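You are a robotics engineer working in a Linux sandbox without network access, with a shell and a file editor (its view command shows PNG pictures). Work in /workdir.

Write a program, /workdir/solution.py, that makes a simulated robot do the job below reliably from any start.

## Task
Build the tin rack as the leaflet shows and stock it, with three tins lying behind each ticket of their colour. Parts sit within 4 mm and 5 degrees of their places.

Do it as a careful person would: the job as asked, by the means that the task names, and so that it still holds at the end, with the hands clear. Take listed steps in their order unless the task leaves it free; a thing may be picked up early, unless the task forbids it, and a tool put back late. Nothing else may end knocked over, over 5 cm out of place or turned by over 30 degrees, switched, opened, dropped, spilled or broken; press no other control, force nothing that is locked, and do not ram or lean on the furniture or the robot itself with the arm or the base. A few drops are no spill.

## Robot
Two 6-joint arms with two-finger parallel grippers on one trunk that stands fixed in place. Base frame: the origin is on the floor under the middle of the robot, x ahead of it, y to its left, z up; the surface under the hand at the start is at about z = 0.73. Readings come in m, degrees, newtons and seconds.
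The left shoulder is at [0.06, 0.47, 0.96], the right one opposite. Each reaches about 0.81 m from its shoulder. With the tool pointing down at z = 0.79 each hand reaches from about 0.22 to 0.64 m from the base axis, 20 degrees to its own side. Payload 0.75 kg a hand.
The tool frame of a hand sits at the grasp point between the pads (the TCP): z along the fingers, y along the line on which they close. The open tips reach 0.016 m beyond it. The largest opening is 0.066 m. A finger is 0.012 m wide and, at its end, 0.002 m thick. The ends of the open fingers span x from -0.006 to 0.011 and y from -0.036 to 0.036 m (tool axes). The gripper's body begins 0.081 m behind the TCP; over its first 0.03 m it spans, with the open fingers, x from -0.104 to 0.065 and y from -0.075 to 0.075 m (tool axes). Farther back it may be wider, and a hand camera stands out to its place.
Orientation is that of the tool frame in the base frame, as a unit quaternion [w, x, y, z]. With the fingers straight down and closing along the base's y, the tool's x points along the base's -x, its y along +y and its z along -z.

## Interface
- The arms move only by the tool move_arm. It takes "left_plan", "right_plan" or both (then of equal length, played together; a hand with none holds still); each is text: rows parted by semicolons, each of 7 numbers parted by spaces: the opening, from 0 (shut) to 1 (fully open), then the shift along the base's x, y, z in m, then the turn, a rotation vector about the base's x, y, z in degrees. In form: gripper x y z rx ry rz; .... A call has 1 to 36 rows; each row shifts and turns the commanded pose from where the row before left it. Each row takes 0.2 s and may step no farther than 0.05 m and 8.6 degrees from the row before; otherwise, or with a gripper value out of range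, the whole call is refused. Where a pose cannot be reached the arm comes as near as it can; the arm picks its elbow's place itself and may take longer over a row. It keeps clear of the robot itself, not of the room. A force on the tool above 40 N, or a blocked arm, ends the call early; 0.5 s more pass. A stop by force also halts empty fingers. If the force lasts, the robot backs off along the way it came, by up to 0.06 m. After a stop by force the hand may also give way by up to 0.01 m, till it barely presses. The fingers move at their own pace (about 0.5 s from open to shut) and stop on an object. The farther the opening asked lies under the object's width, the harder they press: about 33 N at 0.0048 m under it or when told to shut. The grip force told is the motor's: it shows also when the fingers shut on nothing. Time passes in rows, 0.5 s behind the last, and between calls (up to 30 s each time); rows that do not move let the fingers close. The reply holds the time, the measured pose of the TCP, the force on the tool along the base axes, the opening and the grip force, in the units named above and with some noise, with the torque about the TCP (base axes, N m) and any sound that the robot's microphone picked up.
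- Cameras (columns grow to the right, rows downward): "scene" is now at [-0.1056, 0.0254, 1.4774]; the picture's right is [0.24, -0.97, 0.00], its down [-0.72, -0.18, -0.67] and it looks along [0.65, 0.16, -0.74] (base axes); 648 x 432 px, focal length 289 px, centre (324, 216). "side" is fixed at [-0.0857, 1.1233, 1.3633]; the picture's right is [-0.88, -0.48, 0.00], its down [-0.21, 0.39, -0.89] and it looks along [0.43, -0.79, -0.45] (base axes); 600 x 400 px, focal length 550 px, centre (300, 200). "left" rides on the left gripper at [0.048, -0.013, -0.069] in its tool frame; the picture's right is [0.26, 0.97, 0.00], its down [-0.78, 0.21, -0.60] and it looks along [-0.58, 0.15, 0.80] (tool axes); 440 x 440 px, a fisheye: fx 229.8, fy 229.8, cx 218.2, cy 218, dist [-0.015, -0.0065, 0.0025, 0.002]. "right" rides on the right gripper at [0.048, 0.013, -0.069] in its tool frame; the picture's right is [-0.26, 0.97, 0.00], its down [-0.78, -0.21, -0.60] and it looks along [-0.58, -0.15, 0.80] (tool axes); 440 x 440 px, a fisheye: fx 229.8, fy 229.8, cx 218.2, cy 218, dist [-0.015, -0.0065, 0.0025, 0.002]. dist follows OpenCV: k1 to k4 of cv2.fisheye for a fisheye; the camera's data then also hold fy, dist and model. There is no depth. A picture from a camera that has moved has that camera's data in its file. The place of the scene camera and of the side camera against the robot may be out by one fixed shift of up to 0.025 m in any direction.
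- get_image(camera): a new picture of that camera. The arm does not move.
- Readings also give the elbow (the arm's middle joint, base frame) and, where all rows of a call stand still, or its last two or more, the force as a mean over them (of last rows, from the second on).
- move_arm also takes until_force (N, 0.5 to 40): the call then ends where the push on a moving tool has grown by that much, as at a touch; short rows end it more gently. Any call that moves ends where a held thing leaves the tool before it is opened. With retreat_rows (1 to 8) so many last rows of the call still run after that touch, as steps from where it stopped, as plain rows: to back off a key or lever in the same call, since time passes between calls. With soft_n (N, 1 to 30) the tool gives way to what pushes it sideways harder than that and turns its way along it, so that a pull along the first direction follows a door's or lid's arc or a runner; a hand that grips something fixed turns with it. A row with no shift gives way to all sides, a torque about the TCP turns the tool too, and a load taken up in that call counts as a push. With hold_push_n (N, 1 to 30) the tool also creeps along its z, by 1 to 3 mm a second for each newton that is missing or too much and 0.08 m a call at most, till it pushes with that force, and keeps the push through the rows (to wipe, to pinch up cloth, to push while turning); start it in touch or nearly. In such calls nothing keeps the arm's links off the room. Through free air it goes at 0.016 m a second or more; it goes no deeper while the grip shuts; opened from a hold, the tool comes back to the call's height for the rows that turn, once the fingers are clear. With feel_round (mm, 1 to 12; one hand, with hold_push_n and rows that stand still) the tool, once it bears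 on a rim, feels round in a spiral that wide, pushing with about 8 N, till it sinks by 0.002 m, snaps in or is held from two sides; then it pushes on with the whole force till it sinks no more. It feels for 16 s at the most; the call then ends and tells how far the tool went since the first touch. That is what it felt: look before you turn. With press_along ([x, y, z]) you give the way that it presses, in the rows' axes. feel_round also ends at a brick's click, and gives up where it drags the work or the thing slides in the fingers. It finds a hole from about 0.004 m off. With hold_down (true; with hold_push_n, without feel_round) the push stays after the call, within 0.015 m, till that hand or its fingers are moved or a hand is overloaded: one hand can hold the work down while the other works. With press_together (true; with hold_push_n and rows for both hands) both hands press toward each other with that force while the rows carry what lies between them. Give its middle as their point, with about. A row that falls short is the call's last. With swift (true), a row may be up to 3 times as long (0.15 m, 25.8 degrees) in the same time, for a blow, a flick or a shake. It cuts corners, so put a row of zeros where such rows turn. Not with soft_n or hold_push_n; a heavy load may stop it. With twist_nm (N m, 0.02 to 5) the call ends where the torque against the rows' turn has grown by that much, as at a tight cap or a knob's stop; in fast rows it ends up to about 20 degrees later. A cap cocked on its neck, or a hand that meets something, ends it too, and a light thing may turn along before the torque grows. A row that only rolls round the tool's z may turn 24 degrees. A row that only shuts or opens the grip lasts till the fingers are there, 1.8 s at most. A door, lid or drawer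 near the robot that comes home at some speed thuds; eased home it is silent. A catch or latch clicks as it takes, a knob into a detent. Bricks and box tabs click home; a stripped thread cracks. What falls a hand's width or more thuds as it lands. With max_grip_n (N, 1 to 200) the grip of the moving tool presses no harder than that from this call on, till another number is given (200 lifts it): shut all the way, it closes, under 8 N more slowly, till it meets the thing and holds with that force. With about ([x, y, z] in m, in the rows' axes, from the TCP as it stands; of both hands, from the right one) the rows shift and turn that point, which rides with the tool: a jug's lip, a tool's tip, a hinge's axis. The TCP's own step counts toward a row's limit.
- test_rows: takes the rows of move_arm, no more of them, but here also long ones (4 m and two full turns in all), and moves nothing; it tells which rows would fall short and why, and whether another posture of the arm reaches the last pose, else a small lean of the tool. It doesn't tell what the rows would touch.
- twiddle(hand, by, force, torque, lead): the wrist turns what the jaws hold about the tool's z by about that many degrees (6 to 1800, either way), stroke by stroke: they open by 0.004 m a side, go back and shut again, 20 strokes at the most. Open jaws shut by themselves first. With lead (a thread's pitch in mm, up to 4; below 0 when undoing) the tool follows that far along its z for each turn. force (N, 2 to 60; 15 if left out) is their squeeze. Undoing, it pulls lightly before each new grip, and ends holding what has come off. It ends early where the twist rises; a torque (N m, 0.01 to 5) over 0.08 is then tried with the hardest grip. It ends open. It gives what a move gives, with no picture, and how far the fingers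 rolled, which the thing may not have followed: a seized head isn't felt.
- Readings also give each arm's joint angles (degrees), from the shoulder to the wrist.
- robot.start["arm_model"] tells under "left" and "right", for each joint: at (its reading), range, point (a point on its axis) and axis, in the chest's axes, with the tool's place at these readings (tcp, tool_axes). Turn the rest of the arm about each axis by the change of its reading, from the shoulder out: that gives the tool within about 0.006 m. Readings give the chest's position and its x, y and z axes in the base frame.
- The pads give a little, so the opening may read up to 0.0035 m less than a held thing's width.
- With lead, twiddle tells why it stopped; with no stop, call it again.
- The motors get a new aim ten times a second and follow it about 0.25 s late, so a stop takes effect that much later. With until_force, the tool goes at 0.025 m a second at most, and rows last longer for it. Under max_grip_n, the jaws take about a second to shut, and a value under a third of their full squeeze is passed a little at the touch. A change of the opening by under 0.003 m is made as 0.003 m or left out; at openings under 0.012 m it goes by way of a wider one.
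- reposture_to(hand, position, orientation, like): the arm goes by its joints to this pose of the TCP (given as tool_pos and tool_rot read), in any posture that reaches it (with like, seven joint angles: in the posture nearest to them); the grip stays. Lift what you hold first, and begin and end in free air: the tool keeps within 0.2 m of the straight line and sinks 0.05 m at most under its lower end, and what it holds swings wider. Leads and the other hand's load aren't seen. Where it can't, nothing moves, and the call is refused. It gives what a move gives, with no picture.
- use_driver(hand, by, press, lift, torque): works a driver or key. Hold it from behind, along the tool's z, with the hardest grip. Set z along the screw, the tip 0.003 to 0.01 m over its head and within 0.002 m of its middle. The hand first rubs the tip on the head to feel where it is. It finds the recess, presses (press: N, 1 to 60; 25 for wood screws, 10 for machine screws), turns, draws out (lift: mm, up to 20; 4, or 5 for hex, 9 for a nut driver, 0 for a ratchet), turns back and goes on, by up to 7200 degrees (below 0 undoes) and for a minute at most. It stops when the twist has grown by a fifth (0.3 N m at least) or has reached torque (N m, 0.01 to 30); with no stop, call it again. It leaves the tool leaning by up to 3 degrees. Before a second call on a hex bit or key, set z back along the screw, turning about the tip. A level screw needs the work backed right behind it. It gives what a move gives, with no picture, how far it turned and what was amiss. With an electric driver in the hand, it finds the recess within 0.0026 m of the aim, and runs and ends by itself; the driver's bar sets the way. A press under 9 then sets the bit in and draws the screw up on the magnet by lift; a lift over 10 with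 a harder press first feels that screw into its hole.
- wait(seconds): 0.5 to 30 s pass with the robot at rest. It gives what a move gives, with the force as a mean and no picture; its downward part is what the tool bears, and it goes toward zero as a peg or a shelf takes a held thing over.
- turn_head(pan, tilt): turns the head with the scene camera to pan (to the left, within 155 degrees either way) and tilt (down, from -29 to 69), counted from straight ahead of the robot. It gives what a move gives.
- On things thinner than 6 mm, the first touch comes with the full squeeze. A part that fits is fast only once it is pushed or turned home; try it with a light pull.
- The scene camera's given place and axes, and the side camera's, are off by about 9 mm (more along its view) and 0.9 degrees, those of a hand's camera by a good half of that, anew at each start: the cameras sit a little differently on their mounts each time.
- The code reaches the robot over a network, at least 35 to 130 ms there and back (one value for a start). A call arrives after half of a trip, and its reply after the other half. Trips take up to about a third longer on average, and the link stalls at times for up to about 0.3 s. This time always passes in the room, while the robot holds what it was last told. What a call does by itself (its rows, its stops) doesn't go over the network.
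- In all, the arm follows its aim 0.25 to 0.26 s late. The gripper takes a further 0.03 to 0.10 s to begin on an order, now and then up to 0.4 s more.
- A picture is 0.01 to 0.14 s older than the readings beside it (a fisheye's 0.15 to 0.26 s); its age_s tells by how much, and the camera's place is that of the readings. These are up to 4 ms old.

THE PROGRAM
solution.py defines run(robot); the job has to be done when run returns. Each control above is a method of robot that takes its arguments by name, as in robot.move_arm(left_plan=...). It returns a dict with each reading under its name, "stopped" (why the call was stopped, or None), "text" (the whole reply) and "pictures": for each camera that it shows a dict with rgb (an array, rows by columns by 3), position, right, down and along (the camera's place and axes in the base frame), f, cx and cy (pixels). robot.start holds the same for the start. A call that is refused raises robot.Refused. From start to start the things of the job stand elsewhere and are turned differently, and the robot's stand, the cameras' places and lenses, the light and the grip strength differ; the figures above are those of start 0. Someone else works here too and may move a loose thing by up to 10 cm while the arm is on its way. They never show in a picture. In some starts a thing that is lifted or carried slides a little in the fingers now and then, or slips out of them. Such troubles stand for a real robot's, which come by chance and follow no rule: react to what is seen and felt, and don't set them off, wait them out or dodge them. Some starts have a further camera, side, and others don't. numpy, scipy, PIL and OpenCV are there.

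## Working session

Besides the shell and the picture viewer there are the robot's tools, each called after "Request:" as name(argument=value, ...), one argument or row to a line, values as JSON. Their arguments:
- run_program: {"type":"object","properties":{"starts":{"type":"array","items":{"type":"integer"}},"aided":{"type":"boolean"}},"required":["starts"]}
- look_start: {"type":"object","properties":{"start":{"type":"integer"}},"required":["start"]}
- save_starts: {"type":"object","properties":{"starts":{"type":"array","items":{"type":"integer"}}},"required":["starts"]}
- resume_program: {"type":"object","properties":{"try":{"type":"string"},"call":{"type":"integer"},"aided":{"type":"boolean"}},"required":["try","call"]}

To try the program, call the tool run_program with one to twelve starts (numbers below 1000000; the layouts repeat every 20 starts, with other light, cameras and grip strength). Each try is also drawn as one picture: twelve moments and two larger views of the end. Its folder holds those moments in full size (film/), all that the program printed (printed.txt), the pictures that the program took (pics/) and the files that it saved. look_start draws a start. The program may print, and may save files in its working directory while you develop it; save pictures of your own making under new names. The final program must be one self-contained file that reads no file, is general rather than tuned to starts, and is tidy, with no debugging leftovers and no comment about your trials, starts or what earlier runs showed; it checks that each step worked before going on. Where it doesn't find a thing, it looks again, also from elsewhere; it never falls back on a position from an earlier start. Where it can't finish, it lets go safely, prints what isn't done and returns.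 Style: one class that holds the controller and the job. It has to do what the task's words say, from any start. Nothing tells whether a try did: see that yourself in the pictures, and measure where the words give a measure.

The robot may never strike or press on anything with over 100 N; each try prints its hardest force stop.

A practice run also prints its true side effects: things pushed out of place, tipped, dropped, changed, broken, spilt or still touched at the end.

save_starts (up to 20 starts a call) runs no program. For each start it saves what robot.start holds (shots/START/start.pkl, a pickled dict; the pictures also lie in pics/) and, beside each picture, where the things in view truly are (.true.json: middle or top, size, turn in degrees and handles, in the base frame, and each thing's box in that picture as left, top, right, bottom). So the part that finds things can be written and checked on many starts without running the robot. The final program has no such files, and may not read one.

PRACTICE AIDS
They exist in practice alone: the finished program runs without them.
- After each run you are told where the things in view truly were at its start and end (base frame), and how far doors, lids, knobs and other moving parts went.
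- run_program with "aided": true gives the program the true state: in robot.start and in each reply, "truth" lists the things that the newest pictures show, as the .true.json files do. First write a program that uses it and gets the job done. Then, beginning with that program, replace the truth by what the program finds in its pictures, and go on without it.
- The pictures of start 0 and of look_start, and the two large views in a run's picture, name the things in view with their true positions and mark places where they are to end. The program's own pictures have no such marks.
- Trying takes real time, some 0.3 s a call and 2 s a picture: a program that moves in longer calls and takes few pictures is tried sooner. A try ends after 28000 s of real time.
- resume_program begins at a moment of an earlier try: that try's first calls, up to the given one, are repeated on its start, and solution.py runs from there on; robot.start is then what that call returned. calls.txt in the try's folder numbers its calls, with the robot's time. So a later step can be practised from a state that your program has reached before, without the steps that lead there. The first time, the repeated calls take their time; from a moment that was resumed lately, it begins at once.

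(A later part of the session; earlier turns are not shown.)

```bash
cd /workdir; cat src/x_dev.py src/x_full.py src/x_stress.py src/x_resume.py mkresume.py t_find.py t_ev.py lg.sh
```

```text
# ---- development only
import pickle, time, copy, os
np.set_printoptions(linewidth=200, suppress=True, precision=1)
STATE = ('covariance', 'frames', 'arms', 'things', 'seated', 'head', 'random')
fmt = lambda d: '%s%s' % (d[:3] * 1e3, d[3:] / DEG)


class Counted:
    def __init__(s, robot, n=0):
        s.r = robot; s.start = robot.start; s.Refused = robot.Refused; s.n = n
    def __getattr__(s, k):
        f = getattr(s.r, k)
        def g(**kw):
            s.n += 1
            return f(**kw)
        return g


class Dev(RackBuilder):
    def __init__(s, robot):
        super().__init__(Counted(robot)); s.moves = []; s.notes = []; s.pics = 0; s.t0 = time.process_time(); s.out = open('dev.txt', 'w', buffering=1)
    def say(s, *a):
        print('[%d %.0f]' % (s.robot.n, s.reply['t']), *a, file=s.out)
    def state(s):
        d = {k: getattr(s, k) for k in STATE}
        d['things'] = {n: SimpleNamespace(**{**vars(t), 'shape': None}) for n, t in s.things.items()}
        d['views'] = {n: SimpleNamespace(camera=v.camera, focal=v.focal, centre=v.centre, dist=v.dist) for n, v in s.views.items()}
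        d['reply'] = {k: v for k, v in s.reply.items() if k != 'pictures'}
        return d
    def restore(s, d):
        for k, v in copy.deepcopy(d).items(): setattr(s, k, v)
        for t in s.things.values(): t.shape = SHAPES[t.kind]
        for a in s.arms.values():
            if not hasattr(a, 'width'): a.width = s.things[a.held].shape.width * MM if a.held else 0.0
        for n, v in getattr(s, 'views', {}).items():
            s.views[n] = make_view(dict(rgb=np.zeros((440, 440, 3) if v.dist is not None else (432, 648, 3)), cx=v.centre[0], cy=v.centre[1], dist=v.dist, f=v.focal), v.camera)
    def mark(s, tag):
        pickle.dump(s.state(), open('state_%d.pkl' % s.robot.n, 'wb')); s.say('MARK', tag)
    def take_picture(s, camera):
        r = s.robot.get_image(camera=camera); s.picture = r['pictures'][camera]; s.truth = r.get('truth')
        real = s.robot; s.robot = SimpleNamespace(get_image=lambda camera: r)
        v = super().take_picture(camera); s.robot = real
        return v
    def study(s, view, single=()):
        s.pics += 1; before = copy.deepcopy(s.state()); C = s.pose(view.camera); t = time.process_time()
        old = {n: s.frames[n].local for n in (*single, 'base')}
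        super().study(view, single)
        pickle.dump(dict(before=before, after=s.state(), picture=s.picture, camera=view.camera, single=single, matches=view.matches, call=s.robot.n, truth=s.truth), open('look_%d.pkl' % s.robot.n, 'wb'))
        f = lambda d: '%s%s' % (d[:3] * 1e3, d[3:] / DEG)
        s.say('look', view.camera.split()[0], '%.1fs' % (time.process_time() - t), 'cam', f(difference(C, s.pose(view.camera))),
              ' '.join('%s:%d/%.2f' % (n.replace(' ', ''), c, m) for n, (c, m) in view.matches.items() if c >= 25 and (m < 0.5 or n == 'base') or n in single),
              *[n + f(to_step(inv(old[n]) @ s.frames[n].local)) for n in old if abs(to_step(inv(old[n]) @ s.frames[n].local)).max() > 6e-4], 'off ' + fmt(s.offset(*s.way)) if s.way else '')
    def take_reply(s, r):
        super().take_reply(r)
        extra = [l for l in r['text'].split('\n') if l.split(':')[0] not in r and l.strip()]
        if r['stopped'] or extra: s.say('TEXT', r['stopped'], extra)
    def drive(s, hand, path, pace=1.0, touching=False):
        a = s.arms[hand]; q0 = a.angles; lag = a.lag; goal = path[-1] - a.error
        ok = super().drive(hand, path, pace, touching)
        e = difference(forward(a.shoulder, goal), forward(a.shoulder, a.angles))
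        s.moves.append(dict(hand=hand, q0=q0, path=np.array(path) - a.error, cmd=inverse(a.shoulder, a.aim)[0], q=a.angles, lag=lag, local=s.frames[a.held].local if a.held else None, shoulder=a.shoulder, touching=touching, held=a.held, pace=pace, force=s.reply[hand + '_contact_force'], call=s.robot.n))
        s.say(hand[0], 'touch' if touching else 'move', (s.pose(hand)[:3, 3] * 1e3).round().astype(int), 'err', e[:3] * 1e3, e[3:] / DEG, 'F', np.array(s.reply[hand + '_contact_force']), 'gap %.1f' % (a.gap * 1e3), '' if ok else 'FAILED', 'off ' + fmt(s.offset(*s.way)) if s.way and a.held else '')
        return ok
    def describe(s, G):
        p = apply(G, PAD) * 1e3
        if edgewise(G): return 'u%.1f y%.1f z%.1f EDGE along %s' % (*p, G[:3, 2] * 10)
        return 'u%.1f y%.1f z%.1f p%.1f%s' % (*p, np.degrees(np.arctan2(G[0, 2], -G[2, 2])), 'f' if G[1, 1] < 0 else '')
    def take(s, hand, name, number, roll, *a):
        s.say('TAKE', hand, name, s.describe(s.grasps[s.things[name].kind].poses[number]), 'roll', roll); ok = super().take(hand, name, number, roll, *a)
        s.say('took' if ok else 'MISSED', 'gap %.1f force %.0f' % (s.arms[hand].gap * 1e3, s.reply[hand + '_finger_force']), s.describe(inv(s.frames[name].local)) if ok else ''); return ok
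    def place(s, hand, name, seat, way):
        s.say('PLACE', hand, name, s.describe(inv(s.frames[name].local))); s.way = (name, way); r = super().place(hand, name, seat, way); s.way = None; return r
    way = None
    def find_again(s, name, *g):
        s.mark('search ' + name); old = s.pose(name); ok = super().find_again(name, *g)
        s.say('FOUND' if ok else 'NOT FOUND', name, 'moved', fmt(difference(old, s.pose(name))), 'at', fmt(to_step(s.pose(name)))); s.notes.append('search %s@%d%s' % (name, s.robot.n, '' if ok else ' FAILED')); return ok
    def best_fit(s, view, name, poses):
        r = super().best_fit(view, name, poses); s.say('best fit %.1f' % r[0], fmt(to_step(s.pose(s.frames[name].parent) @ r[1][0][0][name]))); return r
    def slide(s, name, move, handle):
        s.mark('slide'); T = s.pose(name); s.say('SLIDE', name, fmt(to_step(T)), 'by', fmt(to_step(move)), handle); ok = super().slide(name, move, handle)
        s.say('SLID', ok, fmt(to_step(inv(T) @ s.pose(name)))); s.notes.append('slide %s@%d' % (name, s.robot.n)); return ok
    def find_in_hand(s, view, name):
        old = s.describe(inv(s.frames[name].local)); super().find_in_hand(view, name); s.say('INHAND', name, old, '->', s.describe(inv(s.frames[name].local))); s.notes.append('inhand %s@%d' % (name, s.robot.n))
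    def lose(s, hand, name):
        s.say('LOST', name); s.notes.append('slip %s@%d' % (name, s.robot.n)); super().lose(hand, name)
    def check_rack(s):
        s.mark('check'); before = dict(s.seated); ok = super().check_rack()
        s.say('CHECK', ok, [n for n in before if n not in s.seated])
        for n, T in before.items(): s.say('  final', n, fmt(s.offset(n, T)))
        return ok
    def bring(s, name, seat):
        s.mark('bring %s to y=%d' % (name, seat[1, 3] * 1e3)); t = s.reply['t']
        try: super().bring(name, seat)
        finally: s.say('DONE' if name in s.seated else 'NOT DONE', name, fmt(s.offset(name, seat)), '%.0fs' % (s.reply['t'] - t))
    def finish(s):
        pickle.dump(s.moves, open('moves.pkl', 'wb')); s.mark('end')
        print('cpu %.0f pics %d' % (time.process_time() - s.t0, s.pics), *s.notes)


def run(robot):
    b = Dev(robot)
    try:
        b.work()
        print('all done')
    except RuntimeError as e:
        print('gave up:', e); b.say('GAVE UP', e)
        for c in ('left', 'right', 'scene'): b.look(c)
    finally:
        b.leave(); b.finish()


class Stress(Dev):
    """opens the fingers in mid-carry, to practise the recovery"""
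    def plan_drops(s):
        s.dice = r = np.random.default_rng(int(abs(s.reply['left_tool_pos'][0] * 1e4 + s.reply['right_contact_force'][2] * 1e5 + s.reply['left_contact_force'][0] * 1e7)))
        s.drops = {'ramp': r.integers(3), 'ticket': r.integers(3), 'tin': r.integers(9)}
        s.say('DROPS', s.drops); s.dropped = set()
    def drive(s, hand, path, pace=1.0, touching=False):
        name = s.arms[hand].held
        if name and pace == 0.85 and len(path) > 8:
            kind = s.things[name].kind
            if kind not in s.dropped and s.drops.get(kind) == sum(s.things[n].kind == kind for n in s.seated):
                s.dropped.add(kind); k = int(len(path) * s.dice.uniform(0.25, 0.95))
                super().drive(hand, path[:k], pace)
                s.say('DROP', name, fmt(to_step(s.pose(name)))); s.notes.append('DROP %s@%d' % (name, s.robot.n))
                s.grip(hand, s.arms[hand].width + 0.012); s.grip(hand, 0)
                return False
        return super().drive(hand, path, pace, touching)


def run(robot):
    b = Stress(robot); b.plan_drops()
    try:
        b.work()
        print('all done')
    except RuntimeError as e:
        print('gave up:', e); b.say('GAVE UP', e)
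        for c in ('left', 'right', 'scene'): b.look(c)
    finally:
        import io, contextlib
        with contextlib.redirect_stdout(io.StringIO()): b.leave()
        b.finish()


import base64, zlib
BLOB = b'eJyEm3c81f/7/+2ZzOzsrJA9O5e99x5R9t4rm+wkSTIjKyKVKBTnSpSWSlKpVKQyQhRCya/f93Pz9/v5x/nnPM8f5/V63h7X/fm4Hlcaxdlikv+t5GLxfDqvsFiPyACPUC+f4nz20JiQ8HiZI15hkT4yITHB0QEekZEe8cX5u45E+niFhUZFR8Z4RRefKc6n/L+dxfnUod7/23Km2JQkq1iX1LM4p9imWNyU1PSW6a3sYn/KfErv6Phwn///IzJf1eLjuf/7njyf9GCxhYWFyfa/9X8fpiTRxZ7HdQTUKEiaQ7suMGdMwKPQFzSJ5RfglRGa018mgs7tD+OvSdqgyfDrasbDCSSL16nNj7yJiiYFDv4hFfi9WeqXxu6zeGtt61VTSBeMv1SI8cEQbCwJluK+3YZMtmFTUuTdGNnL2BbGE4jcH9+F6u33x1puLUubn1ZotcHyWdsqD/Q8rTm3G6OgbpPEtRYs0HftbHF3gS/uSxWtqxzIgj8+Sve1uXOwm+3Jn+C/Sch6ZGjr8VwKPPMx+TJ2PhYebrRs8k1mAJWvYOXF/SFwcEEj+kFuGnBvDT4mNKfiyj5XNbKUYBjRWfjsxdiIjyRYTTdPcMAv+cVmVu39oNI7PbRsKYeTr6aKelitMXKv1L16GnWM5/827GnpArn0L9/pJ4bjiYcXBZLqo2HiCM5q13hiwMRpcqFZC0hLsBHTKS0F8eO7Hxr6FICVgAEF3cNcvP7YaZvT1go1u/Nc/n7ihZdi5x9WOxhC7Y1Qi8AgVTy8xHbvR2QbsHoNb+9xOo9WKc+ERYxccbPOTv3xOV3YSnijMPfQDzh/0lUOGxlhw6XFNSaFy3Du0lxOzEtXhD0H/PmOncbzfmo/nky74OF333mY8mvBdIP7Z0SBH1Qq7VKd2LoEYwI/3mEiN6YEafan5oihUV9A5+pZWRhbaK3pbtKFDTNHQvVFKXzylaNIR9oDZeIdrxe3cuGn/rzGEA0lqBemNb1WZwb1BzK4+d774u5FKJPUzoT2sjCy4KlgeHCEUmONUwyLJmSMXnsQMPSo6O/N57x48AxjLx2jHjRwhxzmlhZB5i+9QV7D1mBYt+teiqgqPs1ssz5Hx4pGdPHzOQw84FP9njzK3ghW2AKOF4eqw7WOyfpSjhi4yysSFv+QgInWZx1IC42xUSzWlt1AAsfHSnQXyB1gu26+K4ycHzi/c4dME4/iaJ/KVC+JNVx3sVyWu6sKbYWjy6TK2kD7+15NOFM42lndjM75Fgc6yXdCV6O8kG+oKPtUhSOsuXUqvZa1gjmh6W+iF3nB9cp+V+X8SPRfGzopbx4G7mlq9F/y45B9797grj4r6HaOFhEucYR19jt5VjZqcNetIeYnSRJa/YxQIfU7BtGSUfZLC9mo/Gs3kWPPMYC5F8uXXCPwinQ6k6w2AZ1ar3+T8rCDqEW2pN3KKnBbS3Xw27UOWJ033uayEceHQu8OKC3zQWOGjBxQasO1o4krKe/l8FqvHXteawx2f9e3PSGUgkuFSj56KjboHGKWJdssjV/zVVOVWvZj7Hr4uUhzTjyseZqbTtEdY/iWyZNV0nC3vmVY8AdHXGLZH5xxxRyfWk0Z0G3LoOSfrntTssx4qliYNTCIAQbG/K7y8cfgsaj4XcF3OCCmssZx9honnDFb/tgUsR++JX4rGCDfIpT2yNOT6v87F0XvM2l4c1HqWf/BXAUdnFVeMqsL1cL+ecvX3WLcKJw/8phh8Bsh+s/TTHMzAxA9uT49tDscv2aWesndMsOh4j7/a89NkCW0Yv/Rjwew5Zve5EPhKcKxwTtRu0ksAZKBIaHUDveH2/9TKgNovRz1eWx2N5ISd2fw1UjAwld2LbvS9wTftxEESzYdWIiWpXtyJR5JWG3X9TqFQQ+IdopPdND74ZC+LKkMkOEtAxG6FYKAz0opp4YHtDKO/6h3C8SFLZ6qaSZdPGrBSZ+0qoSKfcFdww6kOHi8qfEbbzfhckkyZQCJDwRoHnjs9CcZRu0jtr/y6MGlCMKrrCgFSPccpuMWMUC24+U20hLhcDin6HkjVyiYRH6bFOMOQsXLXsLFUlJAlW0tOKWmjb2XstWbnJSwqpztygXX48CZ8fyR2tFkuHnJNsS3MA0jxaXivFizYT51zUbpbCOQ/Mfa0fHcVi7zK3TzkFY4a7brci90PX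6TT7G9AIUcR069eduGa4TzEiXmfbC7dmDLM6cZWXKt8rtPtKHTctbuuoh+KGBYYzo1Gw1Zd4K1gjKvYbuD6Z/TkS24OBz9k8vDC0mPuN/mdDdCkd/hbb2hxsD2902JSqUHvKwlPbf2MQQetxwIzOE5hh/KfdKuannix2d7PZYo4+DKxx7Pb67xiLKFVmnqaXibeYDKa80FjNKmDcqZ3OGTfnqUz48mqDn0KtX243V0t81pKGjrhYPWu9StWGNAsavkYTghE0Plz9XxybYC08HfX45oy2GAsDDziefCGHm4/A/XnjUi1fcZ0eEtdwhMvLSrhcIGGz7+cqCo9kM66gDZHq5gaLj41jnE+AR2nv/0uLXeF+Nnx56X+Zajr9TYmSd/TuCa4HuGL9sZCEX5bSfKGtBk89RiMZ8V1IhyFQ05C8FiMJU9Iz0/sBUP/uQL8sGSPyojU6fz0b147MvdjTqscJ530Z3xBdKm17QC7noYl7qSavb4IPraLJPqd/qgNf/JFye1jiFtUeNnbdpiNI17pLmSUoR779kuMoM9Pn/H22Lx6xwIZb22Yt1/AH5NC8o2zycgn0H2X8+3XKi3+1xed7sAkiWvTuUosYKWmeTCLXUnyFTeilzsjsBxsunKed4A+G7GCaZBHBi49/5nITtbaGVmp3uwSweY+DQTPgSngmHD2IbdGC+E+634zTFHYP1JiRFfOm48b8JVEfVHEKV5wxPETLjgx+wT7QlbY2ySy0hTSmTDeupQic4tR2yrWjhAG2WC7VfId908aQEkyq4nRU3NQeRzAilftg+e4gsZF3JVgMUVskvJY9kgbOE+davqIDaK2B4lSqoCUx2r550ocTgXHuvr4KiJZteIlImiB+DusTAFi+1EHJyKDE38LgYl8ayWH4lHQE4uI2PPA32YfbdrrlnHDm+dWFpk6owBBR+1gL7BAuS+I9dXnKgC9BnVVed3ecLvNq+DQ9dVwOHtBrtlXTwem1C4INUTDlK3y3mT0wrwLqsc8wi5LFSxLM1LSPqDkcsvu9FUM3i0yQQey7no7iShfM4qC4Y8NxOqSkrQf/xOrXNlM/IWK8sv3Q4Dq7PKnD/7dFDZxS/aXn6aePr+AT3LDx64yyT7VstkA3IPruk1dAojf9875hxWc5A08387QmWPpJ0pthMejPCn/uiJ5cYQYHebdR+qjgHZA6GcJKtK0PuZ7nKGpTWk/RrJMdHWxpxbsnZ+HEvEEikyKZP2SHAnDaJMSPEGgdb8uiwDRZgMu26wj8MBYme/Udo1aGBamUGu+OsVYm743sucpRPE/hsZCrRZEfCIp5FkLkQaykmN32tcs4Bsyw1+tu6D8Pg7/682WgnsfMN10S7OHS40S84VxCTDJ4FtPY6HQjA5taegptgeLP7g8zxaHqw+zvJVgmKR+GpDPm6ERx6Vv3x1OFJ+GFsMz2dGb/EgLf+IYEmcM4gUJAhEjdPCPgIrdZriWyL7zMB+wwQXeHWP7QRvzb/6PXYkvOaGAU5uJ+b3hNpDSuCDP3c+acCLrr67RpL7cf2t7mDWggweuJHPRcmYBRlsYe7iAurI9vb7zR5dD+hn4ZKyTREA9oouwulna0TvG4nFxz3ckcN7X9/Xb7YQvBTkPUfyhahTe0tO2NgZ+KWD/Q9VK8Lm5rMC6boO4kuVjxdYFg/j2KfjAs8lQrDnZIS9jZYBjrQcEshscQeH74FPHRUPwpG4r5NudVkY3GZM2WD7b9+fLRtG/xi4YXSAU3WvDn7SEXQb+uQPX2vVhce2jeGQn7xtVFQpMqnnOm/1xuM3Cu7Ax/1FoDKg4Vvt9RgoClew9/2p/9TzHR7f0fEA0hM/us/1wm0jq21mvXtwWXHjhXN8P17PoGq26HdEsoQVep6AOujnfTAvq1EH3s55rH0Znfj1F+M6H7MnHByxZv+h3AD+1BpxGkPl8Of3bQHSWTEY0rKlVZUzBRJ8dzH7vDoyREra86n44IDX20tvOD1hoMualH7OH/JLNx4UKh2CxbSTX4Q1UvDD0hh/nlAskMmNOUS4BULooe8DGoEaSF2W8kwp2QbXPcBTJrMcu2MuuAFvK/DqL/u+kryBZuf4bOkvxWDicxG1D8HeIOm191CCaTmmyJkefacnACY+g5r7kAWVmDod1Al06MAwedM02ulf/WGU/UVmDXfbdLYcPaxh3sfg59uNI3icnehbPRIJw6Liz6L2RkKj5OJu0sMnwT2S3KnKywsat56YS5X5wO0xltVqjmpQnD2rMnwwHMZ1TWR6LE2QkcS4k6pBBAWYYz/9SPJBqrnTbC2zGbDwbuM2rFYAh3GEzvZVf7CgdvS5sqyLTtUJv6ynpdDt69mkMWFH1OZPklv89z7VFQLPPjfPBtHtMPnCtpMwG5DsySbhgt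tOsbmcfyPR0y1b1t7IF7OdnmYcTc2Hzfwe6r8NvACPF6iPnCGD1cLmPN5Le3B8IvPLq0obMGEfNe6/4I23eIpEVjLcoZV8rf2Utyj09PR2zFV/I9h0KfzsYKQDfx4H5NKNg0/nyJm6nutAp76tZBx1LBYWxJieO6GGqU8rZVStqOCRQFjj8Q4+VLKc3tM7rYt8nuupD55+J1Zzuwx0tZujf5Bg3OMiG+RlO+4ZZqwPfSrGlwfalcB9yutM8WE7NJtfUZt/vBftSnbV7XJMgnTBKY9VRQeseUNOZU+lDf2nD46ahPKC+7S7cZfYHpCNdeWfVtyP5wxYe6KfOKMmzaE5ketcsDvWwnfFhg2kzn5VrPotCgVoxuTLFg6G+yRmF1f9IZnn7IabUzqK8I1+uv5ZFfhEZCI6/rIAcL8cNL3ADstXZoUzUvWx0zSpROKoG7he26r9eDoTB+vyMpXyFKGlgF/OmUYFjF40HvlyQBRcXlYt/M2xxjH6ISaH275QfXuIQ0Y5C4eTcwTq6WqA5RSFzjIxGtwNG0LXaC1QRKR3jwK5GXx+WeL5vfkgUrn2uFG+jAAUepzN0MaKVsZnbhyKkYPaa62NQYmyePoLSbm/gCjOrOlo5QhpIXf3p0Hhm754WU5jaFXJDInpM7WT2/JAxm7sG6uhi5+UNO5P9tBg/4Viqx5xQ8BQ1dSVA6HYkJG5ob9qjlqp5teMNN8Tyg5qejf/42chzhOGkbmUKPXD6eYTe12cmF2uej7ohOzsboNdwTrQ6nfgyUVeVXQJ+UC8qrkfLg2PBRmLk6HwumiIFpU23qIVox0huKJPZvOb7Gkd9E8yvSApI4UPZ9sLAu7Jo8ZARrDx3WVCQf1x/5pzzuB7niFQ7q4xVJBE6p2+ZoIJ3wt6BqTV0K6vgplLUwEp+IQuC/I+JSipSQdwtKpDBK/tYG8qH6SqCGSoG+pBtCp/O528PnYJj25d+MADMSZkPJOH2EAtiZ77pr8tuJiecesaMQQLkUWa3Q4SqLM1sjB2QwtHrj5aGhhnhMVLhpaxs2Qglp95bO2GFwiv6lycr/CDHmfOMRovUwx8vHw+glMBqyO4uMeyOZHyRSejb2YHQWq+8P0tI3uQ+JDuYO0UB7ceXss/mk4Aqq/7nGl6OECZ8sT716CIoCLk5BgcD9F8jCJg6wJvZY/v+/4xEu5KPMOrCVxAEDY6ZNAqBuXvmBpFFcVx5kz3GD1LBLyo8/IaLHaBcQ/+9SXKVAAWBqH51TZoDNDSvXH17H/q+Y6vssPjOzquPWLQncOzDC/W7M6NMt5CuyfbYubfe6COvfzJA94swB9BZbQDYbielexS+yoVC0ONu/bRxAOTc0MNVZwJntF90j/AmoKVXEfOtm/ao8Lzprr+CDU4qZLgXuhJg1wRqfYrVO7oZBTkmn0lEsT8mMouM7tj8nFroh8BgJef/1H9jwgs8TpMvejiBQziFTfHHhpgZFxEP1uQPiRftxe+E0eLvjIhNZNghd4NPXqjA+lAHqgfxUtbhoX8W6W5L+Pw4v7psJquQOROcbJ79zUKhBzClx7ObhCNzrgdYdX+9xyvbi+6< truncated 314412 characters >YGNPyOHuZWfjnupM6kyBJYpOdaaKTTVI5ceuw5JiSWNSnTfHq0aEiIRzya5MIOr3t75KSzyCLzt18qWaUAy+0dw6VHrOG699lfr4uXNHkAueu5B8At12su2VnfLOyOOsITPq9r1IkWPNBvy2GETEnkHl6GdnvNPb5g8hBLp0kvQ6QZbDyJ/LYBL5AprMxdPeISg1kdLW38Xdz8WTAJLM193lCzQsEZZcd7Xe/raJpO4Ojn6pzlu+wnVmT6RcjeC08fFIdeb8M5QKrJI6y4Ra1Q4Y0Atv1sef5bM5s4lGC78tQzFs9JUUvl0xoe7BJn1kVGnyyird4UVVkcQ8DL6DTEROck4IiXP3aSHepIVse97ZU5mJQSTeR8muEOhytKUE7i10/MXc/BWl8w5nQex6LB0KhuZL3dca91+YnEX+HMq4RBWN9YFWRDzyqI9c2Vs84lGjmp89iC+NiH/8WjgPyX7Ke3Hj5DgibkDFLHyqAbk5TO7FR3cPiRohL5NUPYmPnxXZKXQsEPH0rCKXlX2F1+0IHchPe4dstUh9rP7uJv6nodBhWVAoZD4uTs7fNQzVl5ifaJnaxg+zq5JsunFskcNmO36bgRFooGXCt91iaqapHweOrn18xTbbEWSX6PgqnQi7Q3UljyBC9+k0qQcJKXLvGPOBrI1MyLZU6lxRXkE8G7H7zCpdSkVk/XjA+794jf3f4LBjeVE4679W/vdNo/bnWJ4+Ev+83bQVP2qyYfnFxFv8xo5288K9g/hi4WHOJs9CpKllaYyC0DQ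3j/m7qRc04IM2mdEzTtXi3SxG9m6nTULyCpDyoWdeeIGZQ6cfvBvEB0RZRs+0vEMCd3WkFewv+fmm4cUKfhsytja+Dv+GQffPISx70fTuXJ5AKE1e3WL2SMOXyt101lqgxldH7RksVOlDNIqFAlg80pDlK8mtq3Q+uD2MIcsiyJ7QHRFA9ALSatPNvs2fEmHzfvh0lFMULx6rMLXaHPVFF6/cMRv+KXXwBYIgVhyFQE3Qan6+nH4+Nod+HshxkVC91YIXxvQd25W18Vr8+7i93LfipY2tycJ0XyLGCoZ3nihrIyLVF/at0l13HgqRE+wCPG7j/BmgE5HbISTH4b4VYb/zVjkytgt2tj1dWqXT2MloJWbxC0DEsdIoEHKCavfmlPx5EP6mpzcfdhpCen0O3RPreoOcTaTdcCS2Ae/vteXZxeZ2hNH28l5/+mG8WEZxq/aWN8iu88MnYu8UIBb1jt6Xz7cgxgdZlTexPUBiDkYaZOvhEO/5wofXVSYQ5+hz77rSx34ehDRW8XsQUv8+LMz+HMVMv3pfN0F00RYOU807HZD2YM+6PN0AxB6Dw6SLbkba3BsmJRAHfILxOeZ5Al1QLv0CZ8oe5HiJ63m6sluIukkNo5hOAJ50nxxbCJUuvu2oP00/gS5ZV3DhvOHBn0ehiFX5HsXOf0fh+OcoHoxNbiyooUIUGGej5gil+96iOiWOdcLnGqQ8HG1IRRi7QucJUwde1IrRTmcXDSKz++iJj7v0kI3UYUj5sTQkxjXj1klpPUTnUj2eEeuEHNBoC5tdVVTp488n2r1/HoUKVgtFQennYufm4Me56xdwbGp+MLnakR/uujcXsUEAT8NUFnXjLDdi5bJnO4vpXXwvm5PZOxoB5GmYQtcqXRqIIwkY2oWM7CT3veYP8YPMjz4/yebG7zzm7LluaBd+vUjOy1W6caLLNZzhXj+PQwur+1sc0r+AI1qZf/4zodyewQJg6Lofz8FC8+FRkTh+6fFDsQ+Z1/Eb7swSHXXbjzCl691ZItA96onbcpHHAOG5cud9lCfEb8hbrLBME0eau+Enpu0G+BqRlC9Tf4eXfqdr0S+0hy7W8Lc4ZH4Bh+H+C3aLhHIpW6zuKPXYIl4S0HO4Vhh/6ZrG/qnbqYiLJs/RBy9t8XXqjsYLBDpdBy3Nq/f1kCtYSS83e4g379cxXtksgryXYeyIqdPDE7+/1L2K443rSQOD4l/AYYg1RXFQ2bsEuNg7+HDK/gIQpclydnpKBiSIOcZptQIi9MXZ5MKGeGE7Q3W2F7eQbY/cpQgNhg95a+Lw7gQD8rJhn8LUbVMkwayYpMvfBwmY7j5ljDNFTEy0P4QJGSJPLwtmfyLwodOnS2PvSfx5IKZY698BkfsFIHpLZNKnjtnjTec8HVclbsp/XfMT22Z82Oyb01xcEEnKt+8gaAD8+9e+qo4EOo7n0yfIGQ0RDG/6MUESXyTdI+WWAYMhgs/POKvybjNifS7JbVUgdDORfhydvwDEGuv4bQ5EgUiI/wKShEKqI6J1asgnl2XMag16k4Pozocb4M1TSRnN8+4hMcfjtAljF3/P4F0czyM1xDDgCC8frzIivnfHiSU7P2QP9ynZHYLKyJhPU6lCmAGC1zxgvcrHxqS7rzPyF5A4Yt2/Ncmqff+Lk/kZu5BPIgsTiCrTdmfHV5fxLL63dHO2sOLtEfep0IkXSH1j6n1CPMJ1lW1xla7wNZf6+AF2JFtCbbGTqw3fSkvMrNnNjGi6+8jePMCBP2Q/ubCqs3Y35lXM/IpV4o71+TaDEHBwSvz7ZO7c8ecotvhfNu4t1cdfevnh3qoUTdu4gtJY2fAnlKwV2mTv4lWeUhStziDSBgPvcQS6BoY2in3PpJD1o2SOCooVSIVMESbqqRQSH2YmFyfGhpAx3H69iuLjcm1PxKOcn0fhgw36HoXUL6Bg30d/TxdviuQnR4iu6t+NaimgsIoHXyJqzFQhfRefxWf4nKBv8QwcYncmoSmy6/GeT7zEqng1ZNdZhY1YhCnw0216IlX8gyvSm727eZBLGqdzVlF4OVHMhBf8AoogbNj3KHb+Agrirk7ZhRUDJDpkPnW1LeKD0gr8W5nw0VRtuwpFCCjE3qavtoVe+fjnRQJdcMUtrHrLDFiRraTS7yrHs+idnDAbmQG7/GM0l5qZEI1PvZ9XUVDLEtV2l/8CijBs1Pcodv0Cit1kvU/ynuggk33XxFZLTyofWldhQomXelWNcyMqwHv3WD5YRSGyM6NhiECnTJ61UTxEDaEQ8d96VbkCMWu5rBZL+M6ezLrh3UZK5NrW4+mrfPYK9Z7vv/YLKKKwCd+jkP4FFE0LlZ1tTdaIb9m79FWFX1e0XjLg7kdov0MnOvxZPp42tm81Hp93fCl5lU4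mSKc5WW0Bsi5uo9DVxSJ6hs+NueUW4D5mDumK5o/gTGT1yiqK0rvsoDbvF1AkYJO+RyHzCyg+vnPtXC9lgTRbmReu2hsPt9fpN3IPA1t1/pKq3nx8qyzD2dVxUadbc3YTge5D5grt1B4xvNf87tjQh+V4IqPQknRdMfxbZV01NfAGutfmfbHTNMX0R+urfgFFEjb9exSyv4BC5D3/x8EXcoh3/Mzj1dLh6fmJ+CU+5GCi85LA+gvI0w0mD1ZnjCxelSsSBLrYEXvyj92iSOUTRbJwQo8arxYOu/hMFEndSZyUt8KHL1Xqe7vK551Tat/7K7+AIh179nsUcr+AQrec+4ATD0BK+z7eXy2dNau5ujSbCGERv3Jb6ON5pI/4QM0qCpn28KvaBDrB48TkfKlCCENXmwCniy7it20m62qKEMLCGKtdXEiEf5jZ9WVRQcfMdkki9xdQnMVe/A6FpPgvoDjPn/siKt4OUa4VoVq1EA+zHhxg3dIDIzVplM9yXkCW+ejbCfYJnnGZ3zWGQDf61Lbx000MMppnRqHQXI5fwgNjTAkGUctxSLp7qgsQ1/U9XEWBl+8xpqv8BRQXsVe/zd6rC4sEM0RS4heAmCxe8tXyFkMUuBg8pwkVMLIg9Yxy8kBSRK9ze9NVI5XMtrWrzbGwZ0+i6EUxRFc5uO4GhwL+gl3Z4FLgPkS2LHhUWFQBP3z36jtdJw+8m1fC3lU+Ozg/aXBP+Pw8kKvYot8ZVJK/MoUPzaglbRjSQzKfLQmvThtVERcRrRltpMbGEtuoeQ95t2PKdVXhfjy63wU/qIdEMKhupB5WRwY+692zvx+IjOBfRIz1qSMiLftpNy1o4zWCDrev8mnNdqfte/oLBlUR9haKhMLdwcbR3cHv580pJzJ8EPEngvxezj0y6b3wrdTsrBVLuGkIjcejdGh6YffuWqf6mz+o5SRifrL2I7/5L5hTt7DVayj8E0ltfDy+LHs7i6BAEil9nb383Qmt9AdL2CTRX8Cw+BNnUm7JLkIYijQHghl6kUr26FH9yvG1hWVfFydP3z/ITf41t/halfBo1X7z+dt4/FeuHl7+nn5/uqxOO25x6qBPK1I+KZWm0P4Wb6YRX2PqM4iXjZ/JnrK9ivA1ckr0jY0juuupHlkHNiDDdA/rLsTdQ5RutNmt70jEp0fTHHcf00Y6bxGXkTO+wiuCjw7sxe8Qb9on6u8pfm4pMJHcxtPJ3eHP4PtUvnszeX0E/9YqSDubsw054DWfvenJPJK0cLKIdqocqeXZOHXBdBF5tOD2VuXZka/wSWxcPP4UvM+uEpa+T6/xGWpJSQkvh5H9mh0teioQT2lvQMof34EMZVe/bgt/g2gRFVepcQ4hE9v8hcLftiIP6218pzsaEDqiT9u2Z7YhPTU5zez0FcjxWyn2thfG8YvbWI/IJ0/8VP9KJHG3cfoj5Fiyr7WcVIjOyGmKUv7GLTD+Ua2hjz/i5MXaKTvs/y3+OhG7mxSjID44yF5V5voVRHDfm2HzuQCkPLkZc/q0OUK3cHdJN+s0wnCLu2rJDIP4DL+2ZMy/gDC96I9UI3ZHpkZ8eufmDiJBZ8tm1JKTEa7PTtmVPvr4cs+HvYw7KhDpm2JsrL7RiBu2p5Qs0hoptfB5CnIY8UTXq+iyA1/D68TLA/knLyBxyke9iL2ikbZdV+qSLR0Q79PVZv2mPdCq/UJwWrwGskP5MlEdlZ+CEffNYWOfaOT9FRjFFuC3Fm9Y80UqVASpWNl7+dv+UfclyAZLFrsqHZViUiIiwW2B89nzVb/b3JArF+o/LBv0u6V17XFNeYZ86r9ont/SN/yOv8IP+APL6KEilpKfPgjxlf8IMJTBBSspPwLDsoV48qVOAEMKXolsDYXU+8LjqBdCoBLrXNtLlqMQTb97mOM8994ZcN9bSbx+oQROZV5ofZ4SC0jityvjdl/6lh9N33E9sDyk9R7Ieq+f3xRmD1TTp0n5Ky8ClP/AWv6za+k+Lm1zXHnlQECUJpFK8TZUWysf5Y/mR9Nd9dkPXD3XBwxam3S6ze6BzoIEJ3O1LpD/eoyaWPgg6LzS6Kt2NAEWs4peYrXTgGi6BInYx0/XiZAlDeWJF1y5kI5lQDKYKQl2KGru9mhOhWj+T2vprWRUzyb1H4IBZusraqHBIFdw376z0Snf+NOu5e9fS9cLs/+YXVECGPVeJTe0VcAza+V3rfFH86PpYWYN6YyHh0BBZn3nFVgDmoTmbXevi4Hqo7HvkhN3gtfrBGq9LhpAS+0k6QG8MWxcSy9USj2XE0+NdC9yMe3iZIL17GHnZjadhOs4G8sLPrh/y4+mn7kqVoS/2gDILrW6SRwXBvyMGtz3ladxXWv876/lJ1lL3y6tPbBjpQSkbDGdS4vyheZ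r5aP80fzJa+kI79XbdRdGgGfsDYPbImWghXTbC3HnUMhYZk22K4kPaumyRkc6J4PlMm6W3Rau39KffAiRZd9HjaSo6XNtySICLIvOPFX1NjCpeik929oSoPmT19JNkJKgcQIOuVghluvWHOBgK+u1Dp+POI01/kxr+WXW0m/T+GfdybkB3voztZiUBUG0/FNr/NH8aHo1Ke1sSuYIIGu4c03/UhWoDK4putL4svrQvSJpZO8A5tbdpZcDkf5r8bfl0XR0nJe07V9HmzFctX42LNxKtkP+7Wd75zqWbTJofjRdJhMnuDrOsTJcTNpi3WvxD+TK1vij+XXW0j8WbcnXmL+5Fn+rGi0f5Y/mR9PRcf51bnbw8fH6I3sBnfI4VsZPyV0XR67C2rgdZYx4w1MJb17F7sez4EheLutFINaqe0e3mp5G8Js7ViyM8vDfjBVy7PovxkoihZe3g6eLp1MqliiRxMnGO1UT1Tir++7u9qm6/rbOaqgR4+q0jojop80X/L+bL66ef5j1N7bLb22WH35+Yen/hyz/NXerOaUlP9duxa88zPayaH2LXzHTprx0eBBvklvo95EjH6GJiTZkmx5HBMV7fVNBA963zc3GUe8e/vzhB8PbM+OQEVLSuCkmE3xZxV09062v8IKz/on5Be8QoqYXSnK9P7e97Br6p7ip6SUCyYTr8cxJw0iCej3e9GSpkLfWMtLSOa816XUar5BElUWbM4sYYNo8scs3vrSga+Rf4M6jOb3xRivBcn91xM2CsQapOlW2Nyz0FNK79/hpT7pnCDYlZ/uDj9XIDe0X60taJpAgyuClD36Z+Ivq5TOfO/rxSbYJ57lE0vBtZZLjB83O4IlnFCjHP03gy0Kmi/XcJn/KZnFN+GPc30yWnpK0W1xi0t+EiJosdVvPGZmzB3wrZNJEe6KHWAu5TN2Xp4e9giQfsXIx7Q9ASHuIpHIWjBCmjk0nM56nIxoX54P6/eiR83GDyie3XETkzhlc1Og7iAjaHdNp2uGEhMcR33vUfRwhunqzh1d8BVQfszae0ahAvpYbjRy/bdHnMmiHbG6fy9si1Ale26XSG5ZJ4L2O8WOJAy5+o+PrtT0L+SyR1j0HObOUt+PHu1U7Z2olkECcCSU5aVUNSlevHi+9WyhwLT5D4YtQkn8klH+3VR4+rB3ZsBf3O9tAk/UW5kFo6O/iraGgOML387bKV/rf2yo6P+BfE3S5dPFG6U/bKl/5jwC+DNvGJUwj6Lvi5Da9o/NbfjqX5j25NKGg7viNiWKsA+xfS5+LGmI55PrhG517tokul0omEDyT66KSVv0D3L/HwbDG33ktPxr/oTfmSMOJSqDK5yRMAyohWv5v+aPpNE+Dqj829INW2cKYeuYH4Dbn+lsYj2ff6A492GKQH+oHzQwOxPRZhkDcWvrm9k217CeIvrWHFEMFHjGKAOZl0X0IDP9pHAFr/MXW8qPxWzm2bxiXKgeWPXyStyNvwX1r5bv/hj+afnTL863W3kMgjVHrmqsuDvQG0MTef3fwG11EnZz//MMQqDYgQrUQaAy719LFo89sf0L6r34lHn6npp06FhpPbVbNF3T5nU37Ixxxa/zR/Gh8q9S+yPLSUiC1TtOUxtAHaqyV/1v+aPpspHiyLccIGE/WEDYh4Eg4xf4pPNDiG93IUYOzxHOHQOFnioWhfaHf0tddeq5+7AHVNxwBrIdzLZ4FgIt0qs0N58N+uj3erPH3X8uPxp84fZeb9GYpUJquqCSuDoIFa+X/lj+ark/03o6HiTDHD79sx+rggHTt6GXB9+sUUDoFuSFv8pgQ+DV+oFp2Lf2349ycXM0kNXtOfpLHN1yywkzmZ3HIrvFH86Pxz9LSr20rKgVf45+tlTtQ/Vv+aDo6zr9otjN/Os2Vr+gSSbruwxu26igL8IfiKzYN7xlu80JehIryOFolI20Xi7YJ7vdA6gufVRqxlv5rVYUFy/7FUHG9QOCviRQPWSvHy+i4Xvzu2yXCN93VdRdyP2eCLfN15cXs28oLqZuLp32qs1kima+zjbdDqm4iWYCX39q5RBIfB/t/M3rInHwcHDz/3Qqydfd3+Nd3QhlePi5OLp5/umjwlfb3E2XZuYm8+9i+38T/i24xzPW2X8qZ/8qiVCLll5/Gjv7uqfGJ5B4uvr4ExAQrj9LXwcbHzvnLF4Jt5/jNtnu52oKOrj2rwnTtJfxdjexfFTTK2HXgu2+D//7N3/XVX1glPxKK0BdUL38oFBbS/RtFSp7+V4TiOkKoZLzrKOEvlsh17MsHQQgHvxNCIunqgZrUv08SFEOc9wazXZExbq6qDysTCM+TDyO73yri3ej3LrnmPEGsN89NT65M4EtP7Ym/dt4VuaKoV5DwygqRfNpk2hjzDAl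a1zp09J0VYl716BBHmCJSWt7XvrrZRBEr9rwx7BckEfc7SYR+JwnX+dU/f5scIkw3PLkS4IIfVM3s+kiovxQlaXCkIQ+ys4bjfFNuF9Ln3DvyfvUY0uNXRw8FuuCvNzAr0Z5wRJZvRgddOvkM4dFhUFghfPdevluuu4sb/7FPmWL10FWeecHm+cP/UY+I/b8pBwpzBim+3GRFtF5ozlZW/edbQnu+Ldh+T0dERP3skjeG+tkPR0axj3Py+9D/SA6nvh8Z5F8PBf3E2FCY6ntWXc6w/asslOhbyCx/Sha/lQEa5DvrPXZGPPmhluD/ogaa/k5ZnPu+TzAQ/3GfUGLlPBL6TQ6KbfzbKMe7/mvakiyIhpc/rOt/Uw5Xf04OKK+vclBi9BHcSvTfmzW+Hxv/K3Io/X5sUKztwv2dE8cPFEW+cYNk3c3+HyqKtmTzZdXFH0+hxEKxTN3N/5Ew4PedQvynOsV/Ww5njXIKr3cN/G/K4dH/F+SQtM+P9/TK4P+mHDq+tys7/j4h/GYH+NuC0hPuFwthri+/7Qz/dgdY2XqolftF2w9W8f4rdmXf9xqCxI/wu+EPp4x1aa+svwkCkC+xXtp955cFIf4DoCp2O3PwmU/QeLz4b7bKey/TLspVPfyhIHZIUF7bavr2PxHEyPejwuinRoWietPWpEm0QyiRFuuI/0dy4CG9hNvV/GM5OD+5Ya/B3v53yuHj/0QOyKJkNi3Rrw+MH8mB9Mrml4XrOn4oB1tD46aJvmd/oxxciVar/j8QhRJ9uOHYN1HIX6UlGAjEBf9zUQjZh8QJLnb9UBR1hQ27BQ/8nUPDleanRaFE/LztX6LAPGjmf+H03+sV68lGcs+LdP9QFC86ExPB+I/V5X9BFEz/w14BLI+aqObRrokC+cR+xvs/EsXYFZN6Jpsfi6LDeOeH4Rt/6wDh+h8PEDrrICK0V8gRD51QIv1PRMHgUHsw7UDvD0VRUBKVwbbw4O8UhfD/tFccORF/8AKZytr0sfHRyQii/0QUH8gkkmiO/1gUus9dbknDv3WAyPy8riBK/Bj3L1GQ6FyiI/rv6YqO3JyiI3d+LApNs81b+8P/1gGi8ltRJJJ/Pc75N/78+pE4DlySqecLGvihOCqlFVk/p/+4Z8h+Wdv4TyxN1z2/6xl/7y+PH4miaDlJUpr41Q9F4Tf0/PR94R+L4j//5eFq8jtRrMb8X/v98a3qDQEwh03sxydQv65rX/8b17X9E8l9HWz8HOwJonAO/Z+ssvyoTPQ/ntWfWLdv/RDDUv5U+x7bn7u45+vM8WdVtHZjmeDdXY9n+DwU7hc2ipfUadq5MNeL8L2OzH5cgMdP374bOHF8Ah/VFsG+fKwWmd/Veabp1S38CtfnWf/+REKPOxfL9LgBMt3tu/7OqQ9/e3gzWdfAKF55yq7JAjv3c3sq5D42nvZeHqmJDJ7+Ht6HRL9+FbXydrFzc3dITaS1snJy8HTwsfHz8rGyI/xJTUl1bSWMxEQGKytbF7/fpybS/4aTnZP0ztREMj1VTcJnSmp06tdNrA3f5f5GkEjm60do4S99vYdQTsJmR/ny6F1GQHNspy1biAfVecLPThdPu9QE2nzfILXbUkdMjrLNyb94flzZP5Ha2cbXyt/F009K8svO0Oq/Dk4EFaq9sSNH1z+R7buq/aYCW6ysvA8FWfl7fsVutc/BwX6fw0F/B88vri5cB1dRr/9NrDb3xRES3a+NS+iif9DehC8bE4n9d6bGx32NI3Gm09XV1V4hhC9/sESEhohXpaUYVVqWlpfee46oRDcvOPPhavtgSQUIf2NSbVellkgW4OIQ+Ntj2OSoB5LvXFYkkjl+8S6iqeRelUEImQQ6B08/H4c/2OYj/rqnSeu4GjTclL70DyU3pS8dhNTexfcPT1N/zcT59UjUCbzcrYcE9RCMD/lyVsp+baBYf+ll3524+vRFjN85cXD9TLw6w6/V1HWZ+I/005/V0pWM5A9V2i/V0T+RzMfB2/3QF6lS+Pp5eXsTFI1uIqmfQ5BfqokwoQg/eU4JSSlRcepVUVv5eXm5W3l7+cpzmomLSknICnOKi0pKSEqsfsrJSEha/BuZjxchr5mIuKiEpNxqupTclw85ccnVDwlxmTViOy9PPxs7PytHLx87h9UcEqLiqxTSwpwiUqJya1RfuPoQOuFXnv+nUqsLiSKKwhj0g2nmZoYhMWWkpDvNODuzO0HcjR5uUYSSFSRbrDTWxrJr7WyGvQRREkw+LUUE+mARQQhCgf25E0UIVi8G4kNhBfWg5VJCD7107z13xp3ZXpqHmcuZb87Pd853Z2FHCpO75KJRpKQ4oESKjP6JU/GendTsMXL3raqogf1MmkhFgE/SidNQWCTlyKqoMJctQiQikoS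Dqkiq00NiiJpVHshIdqV7GQmyKkN1mk5wstiqKCRl1msfW5rMUlZbQzoFSrKueYDAlwTFSyrjilJGy5RlB+pnSxLBLctacVB+tqAmOIdckJctTfPaeQQSgNt9hAV1ygk5q5wwWYowi0yTibAukga6RS5xJmkRqCsUBs40TQZiBRYjI8STyXSvEBfM7LmUEO9KZ03BPG0IlKfGjNAnpLuJIznMwgbZNVZO/w83BUJ3wkykU7xwiU5bkJNKCQdU/AIroZOPGpxiLZx+2W9wrLFYOf2BKvTEUy2CmUiaQAMZQo3MayxnlZlk+zluM6FalR7J5GK5JozeH6t/sEpuxGhy24YXz+8GMFqoCSx/VjZsFMPJKDB43r4cSN283obRzLXw/tf3ChjNf9ixcWi8F6OnJ5krwwqUqggeLsBrD6MvCjuwXQULw1rj1RTgR+eubBprn8f5kbF2usRoEBaGVeWTV9HHFdUlIiMU6LdgB64uURoLFcVf2Z6GoyIAXXc4ekQHi13TzTFHOQbNAsawikQItL48mx3YfOMQRtNDh2/vWjmB0a/xyu9N1jdSqleLgJ8mHJ6feIjzs5N/1j/KzGFUaNtbW1gx4MU7fXCzQ/edXBZ+v5up7W/G+av9zcsq9j0xrHX/EChEe8wfyk/xRqAppxFVPr1CJwZ9DcDoTt8nPFJz0bDW+rWbc7+hsQKl+s250Z27Jc2wt7yhx1tsN/Aql5rRWcczX+SYaAe8hbBdARbDWl0kb6h3dDgljr5ScP7jVjatGC3u/hmYztQZlvh/KodpMZyYfEGa5BU7sLZd+zxXvyeIL7nd+uHMb5HsKZZlWfBX6ywMb8v9OO/tEpxBsvNuEsByA+999OABIC6bFf8CugKsjQ=='


def run(robot):
    b = Dev.__new__(Dev)
    b.robot = Counted(robot, 54); b.moves = []; b.notes = []; b.pics = 0; b.t0 = time.process_time(); b.out = open('dev.txt', 'w', buffering=1)
    b.restore(pickle.loads(zlib.decompress(base64.b64decode(BLOB))))
    b.grasps = {kind: make_grasps(shape) for kind, shape in SHAPES.items() if hasattr(shape, "pads")}
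    try:
        for kind, places, colour in b.steps():
            if kind in ['ramp', 'ticket']:
                b.fill(kind, places, colour)
        b.check_rack()
        print('all done')
    except RuntimeError as e:
        print('gave up:', e); b.say('GAVE UP', e)
        for c in ('left', 'right', 'scene'): b.look(c)
    finally:
        b.leave(); b.finish()
import sys,base64,zlib,subprocess
run,call,kinds=sys.argv[1],int(sys.argv[2]),sys.argv[3].split(',')
blob=base64.b64encode(zlib.compress(open('runs/%s/state_%d.pkl'%(run,call),'rb').read()))
open('src/x_resume.py','w').write('''

import base64, zlib
BLOB = %r


def run(robot):
    b = Dev.__new__(Dev)
    b.robot = Counted(robot, %d); b.moves = []; b.notes = []; b.pics = 0; b.t0 = time.process_time(); b.out = open('dev.txt', 'w', buffering=1)
    b.restore(pickle.loads(zlib.decompress(base64.b64decode(BLOB))))
    b.grasps = {kind: make_grasps(shape) for kind, shape in SHAPES.items() if hasattr(shape, "pads")}
    try:
        for kind, places, colour in b.steps():
            if kind in %r:
                b.fill(kind, places, colour)
        b.check_rack()
        print('all done')
    except RuntimeError as e:
        print('gave up:', e); b.say('GAVE UP', e)
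        for c in ('left', 'right', 'scene'): b.look(c)
    finally:
        b.leave(); b.finish()
'''%(blob,call,kinds))
subprocess.run(['./build.sh','src/x_resume.py'])
"""t_find.py RUN:call:name ... : search for a thing in a recorded look as if it were lost"""
from show import *
import time
ims=[]
for a in sys.argv[1:]:
    run,c,name=a.split(':');name=name.replace('_',' ');d,v=get(run,int(c));b=builder(d['after'])
    b.out=open('/dev/null','w')
    for t in b.things.values(): t.misses=t.searches=0
    old=b.pose(name);around=b.middle(name)+np.random.default_rng(1).uniform(-.06,.06,3);b.things[name].doubtful=True
    if b.holder(name): b.arms[b.holder(name)].held=None
    b.hang(name,None);b.frames[name].local=shift(z=-0.3)@old
    t=time.time();S=b.sightings(v,name,b.resting_places(name,around));t1=time.time()-t
    E=[b.best_fit(v,name,[T]) for T in S];k=int(np.argmax([e[0] for e in E]));b.go_back(E[k][1])
    print(a,'%.0fs %.0fs'%(t1,time.time()-t-t1),'best',k,np.array([e[0] for e in E]).round().astype(int),lib.fmt(difference(old,b.pose(name))),flush=True)
    ims.append(overlay(b,v,1.3,names=b.family(name)))
cv2.imwrite('v/s.png',tile(ims,3))
from show import *
run,name=sys.argv[1],sys.argv[2].replace('_',' ');ims=[]
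for c in sys.argv[3:]:
    d,v=get(run,int(c));b=builder(d['after']);T=b.pose(name)
    print(c,'prior',fmt(to_step(T)),'unc',fmt(b.uncertainty(name,v.camera)))
    snap=b.snapshot();ev=b.evidence(v,name);m=b.fit(v,[name])
    print('   cont ev %.1f'%ev,m,'col %.2f'%b.coloured(v,name),b.plausible(name),fmt(to_step(b.pose(name))));ims.append(overlay(b,v,1.0,[name]))
    b.go_back(snap);best,est=b.best_fit(v,name,[T]);b.go_back(est);print('   ',b.fit(v,[name]),'col %.2f'%b.coloured(v,name));ims.append(overlay(b,v,1.0,[name]))
cv2.imwrite('v/s.png',tile(ims,4))
#!/bin/bash
# lg.sh RUN from to : compact log
awk -v a=$2 -v b=$3 '{n=substr($1,2)+0} n>=a && n<=b' runs/$1/dev.txt | sed -E 's/ +/ /g; s/\[ /[/g; s/ \]/]/g; s/ [0-9.]+s cam/ cam/; s/-0\. /0 /g; s/-0\.\]/0]/g; s/\. / /g; s/\.\]/]/g; s/(tin|partstray|tinstray)[0-9]*:[0-9]+\/[0-9.]+ ([a-z])/\2/g' | cut -c1-${4:-220}
```

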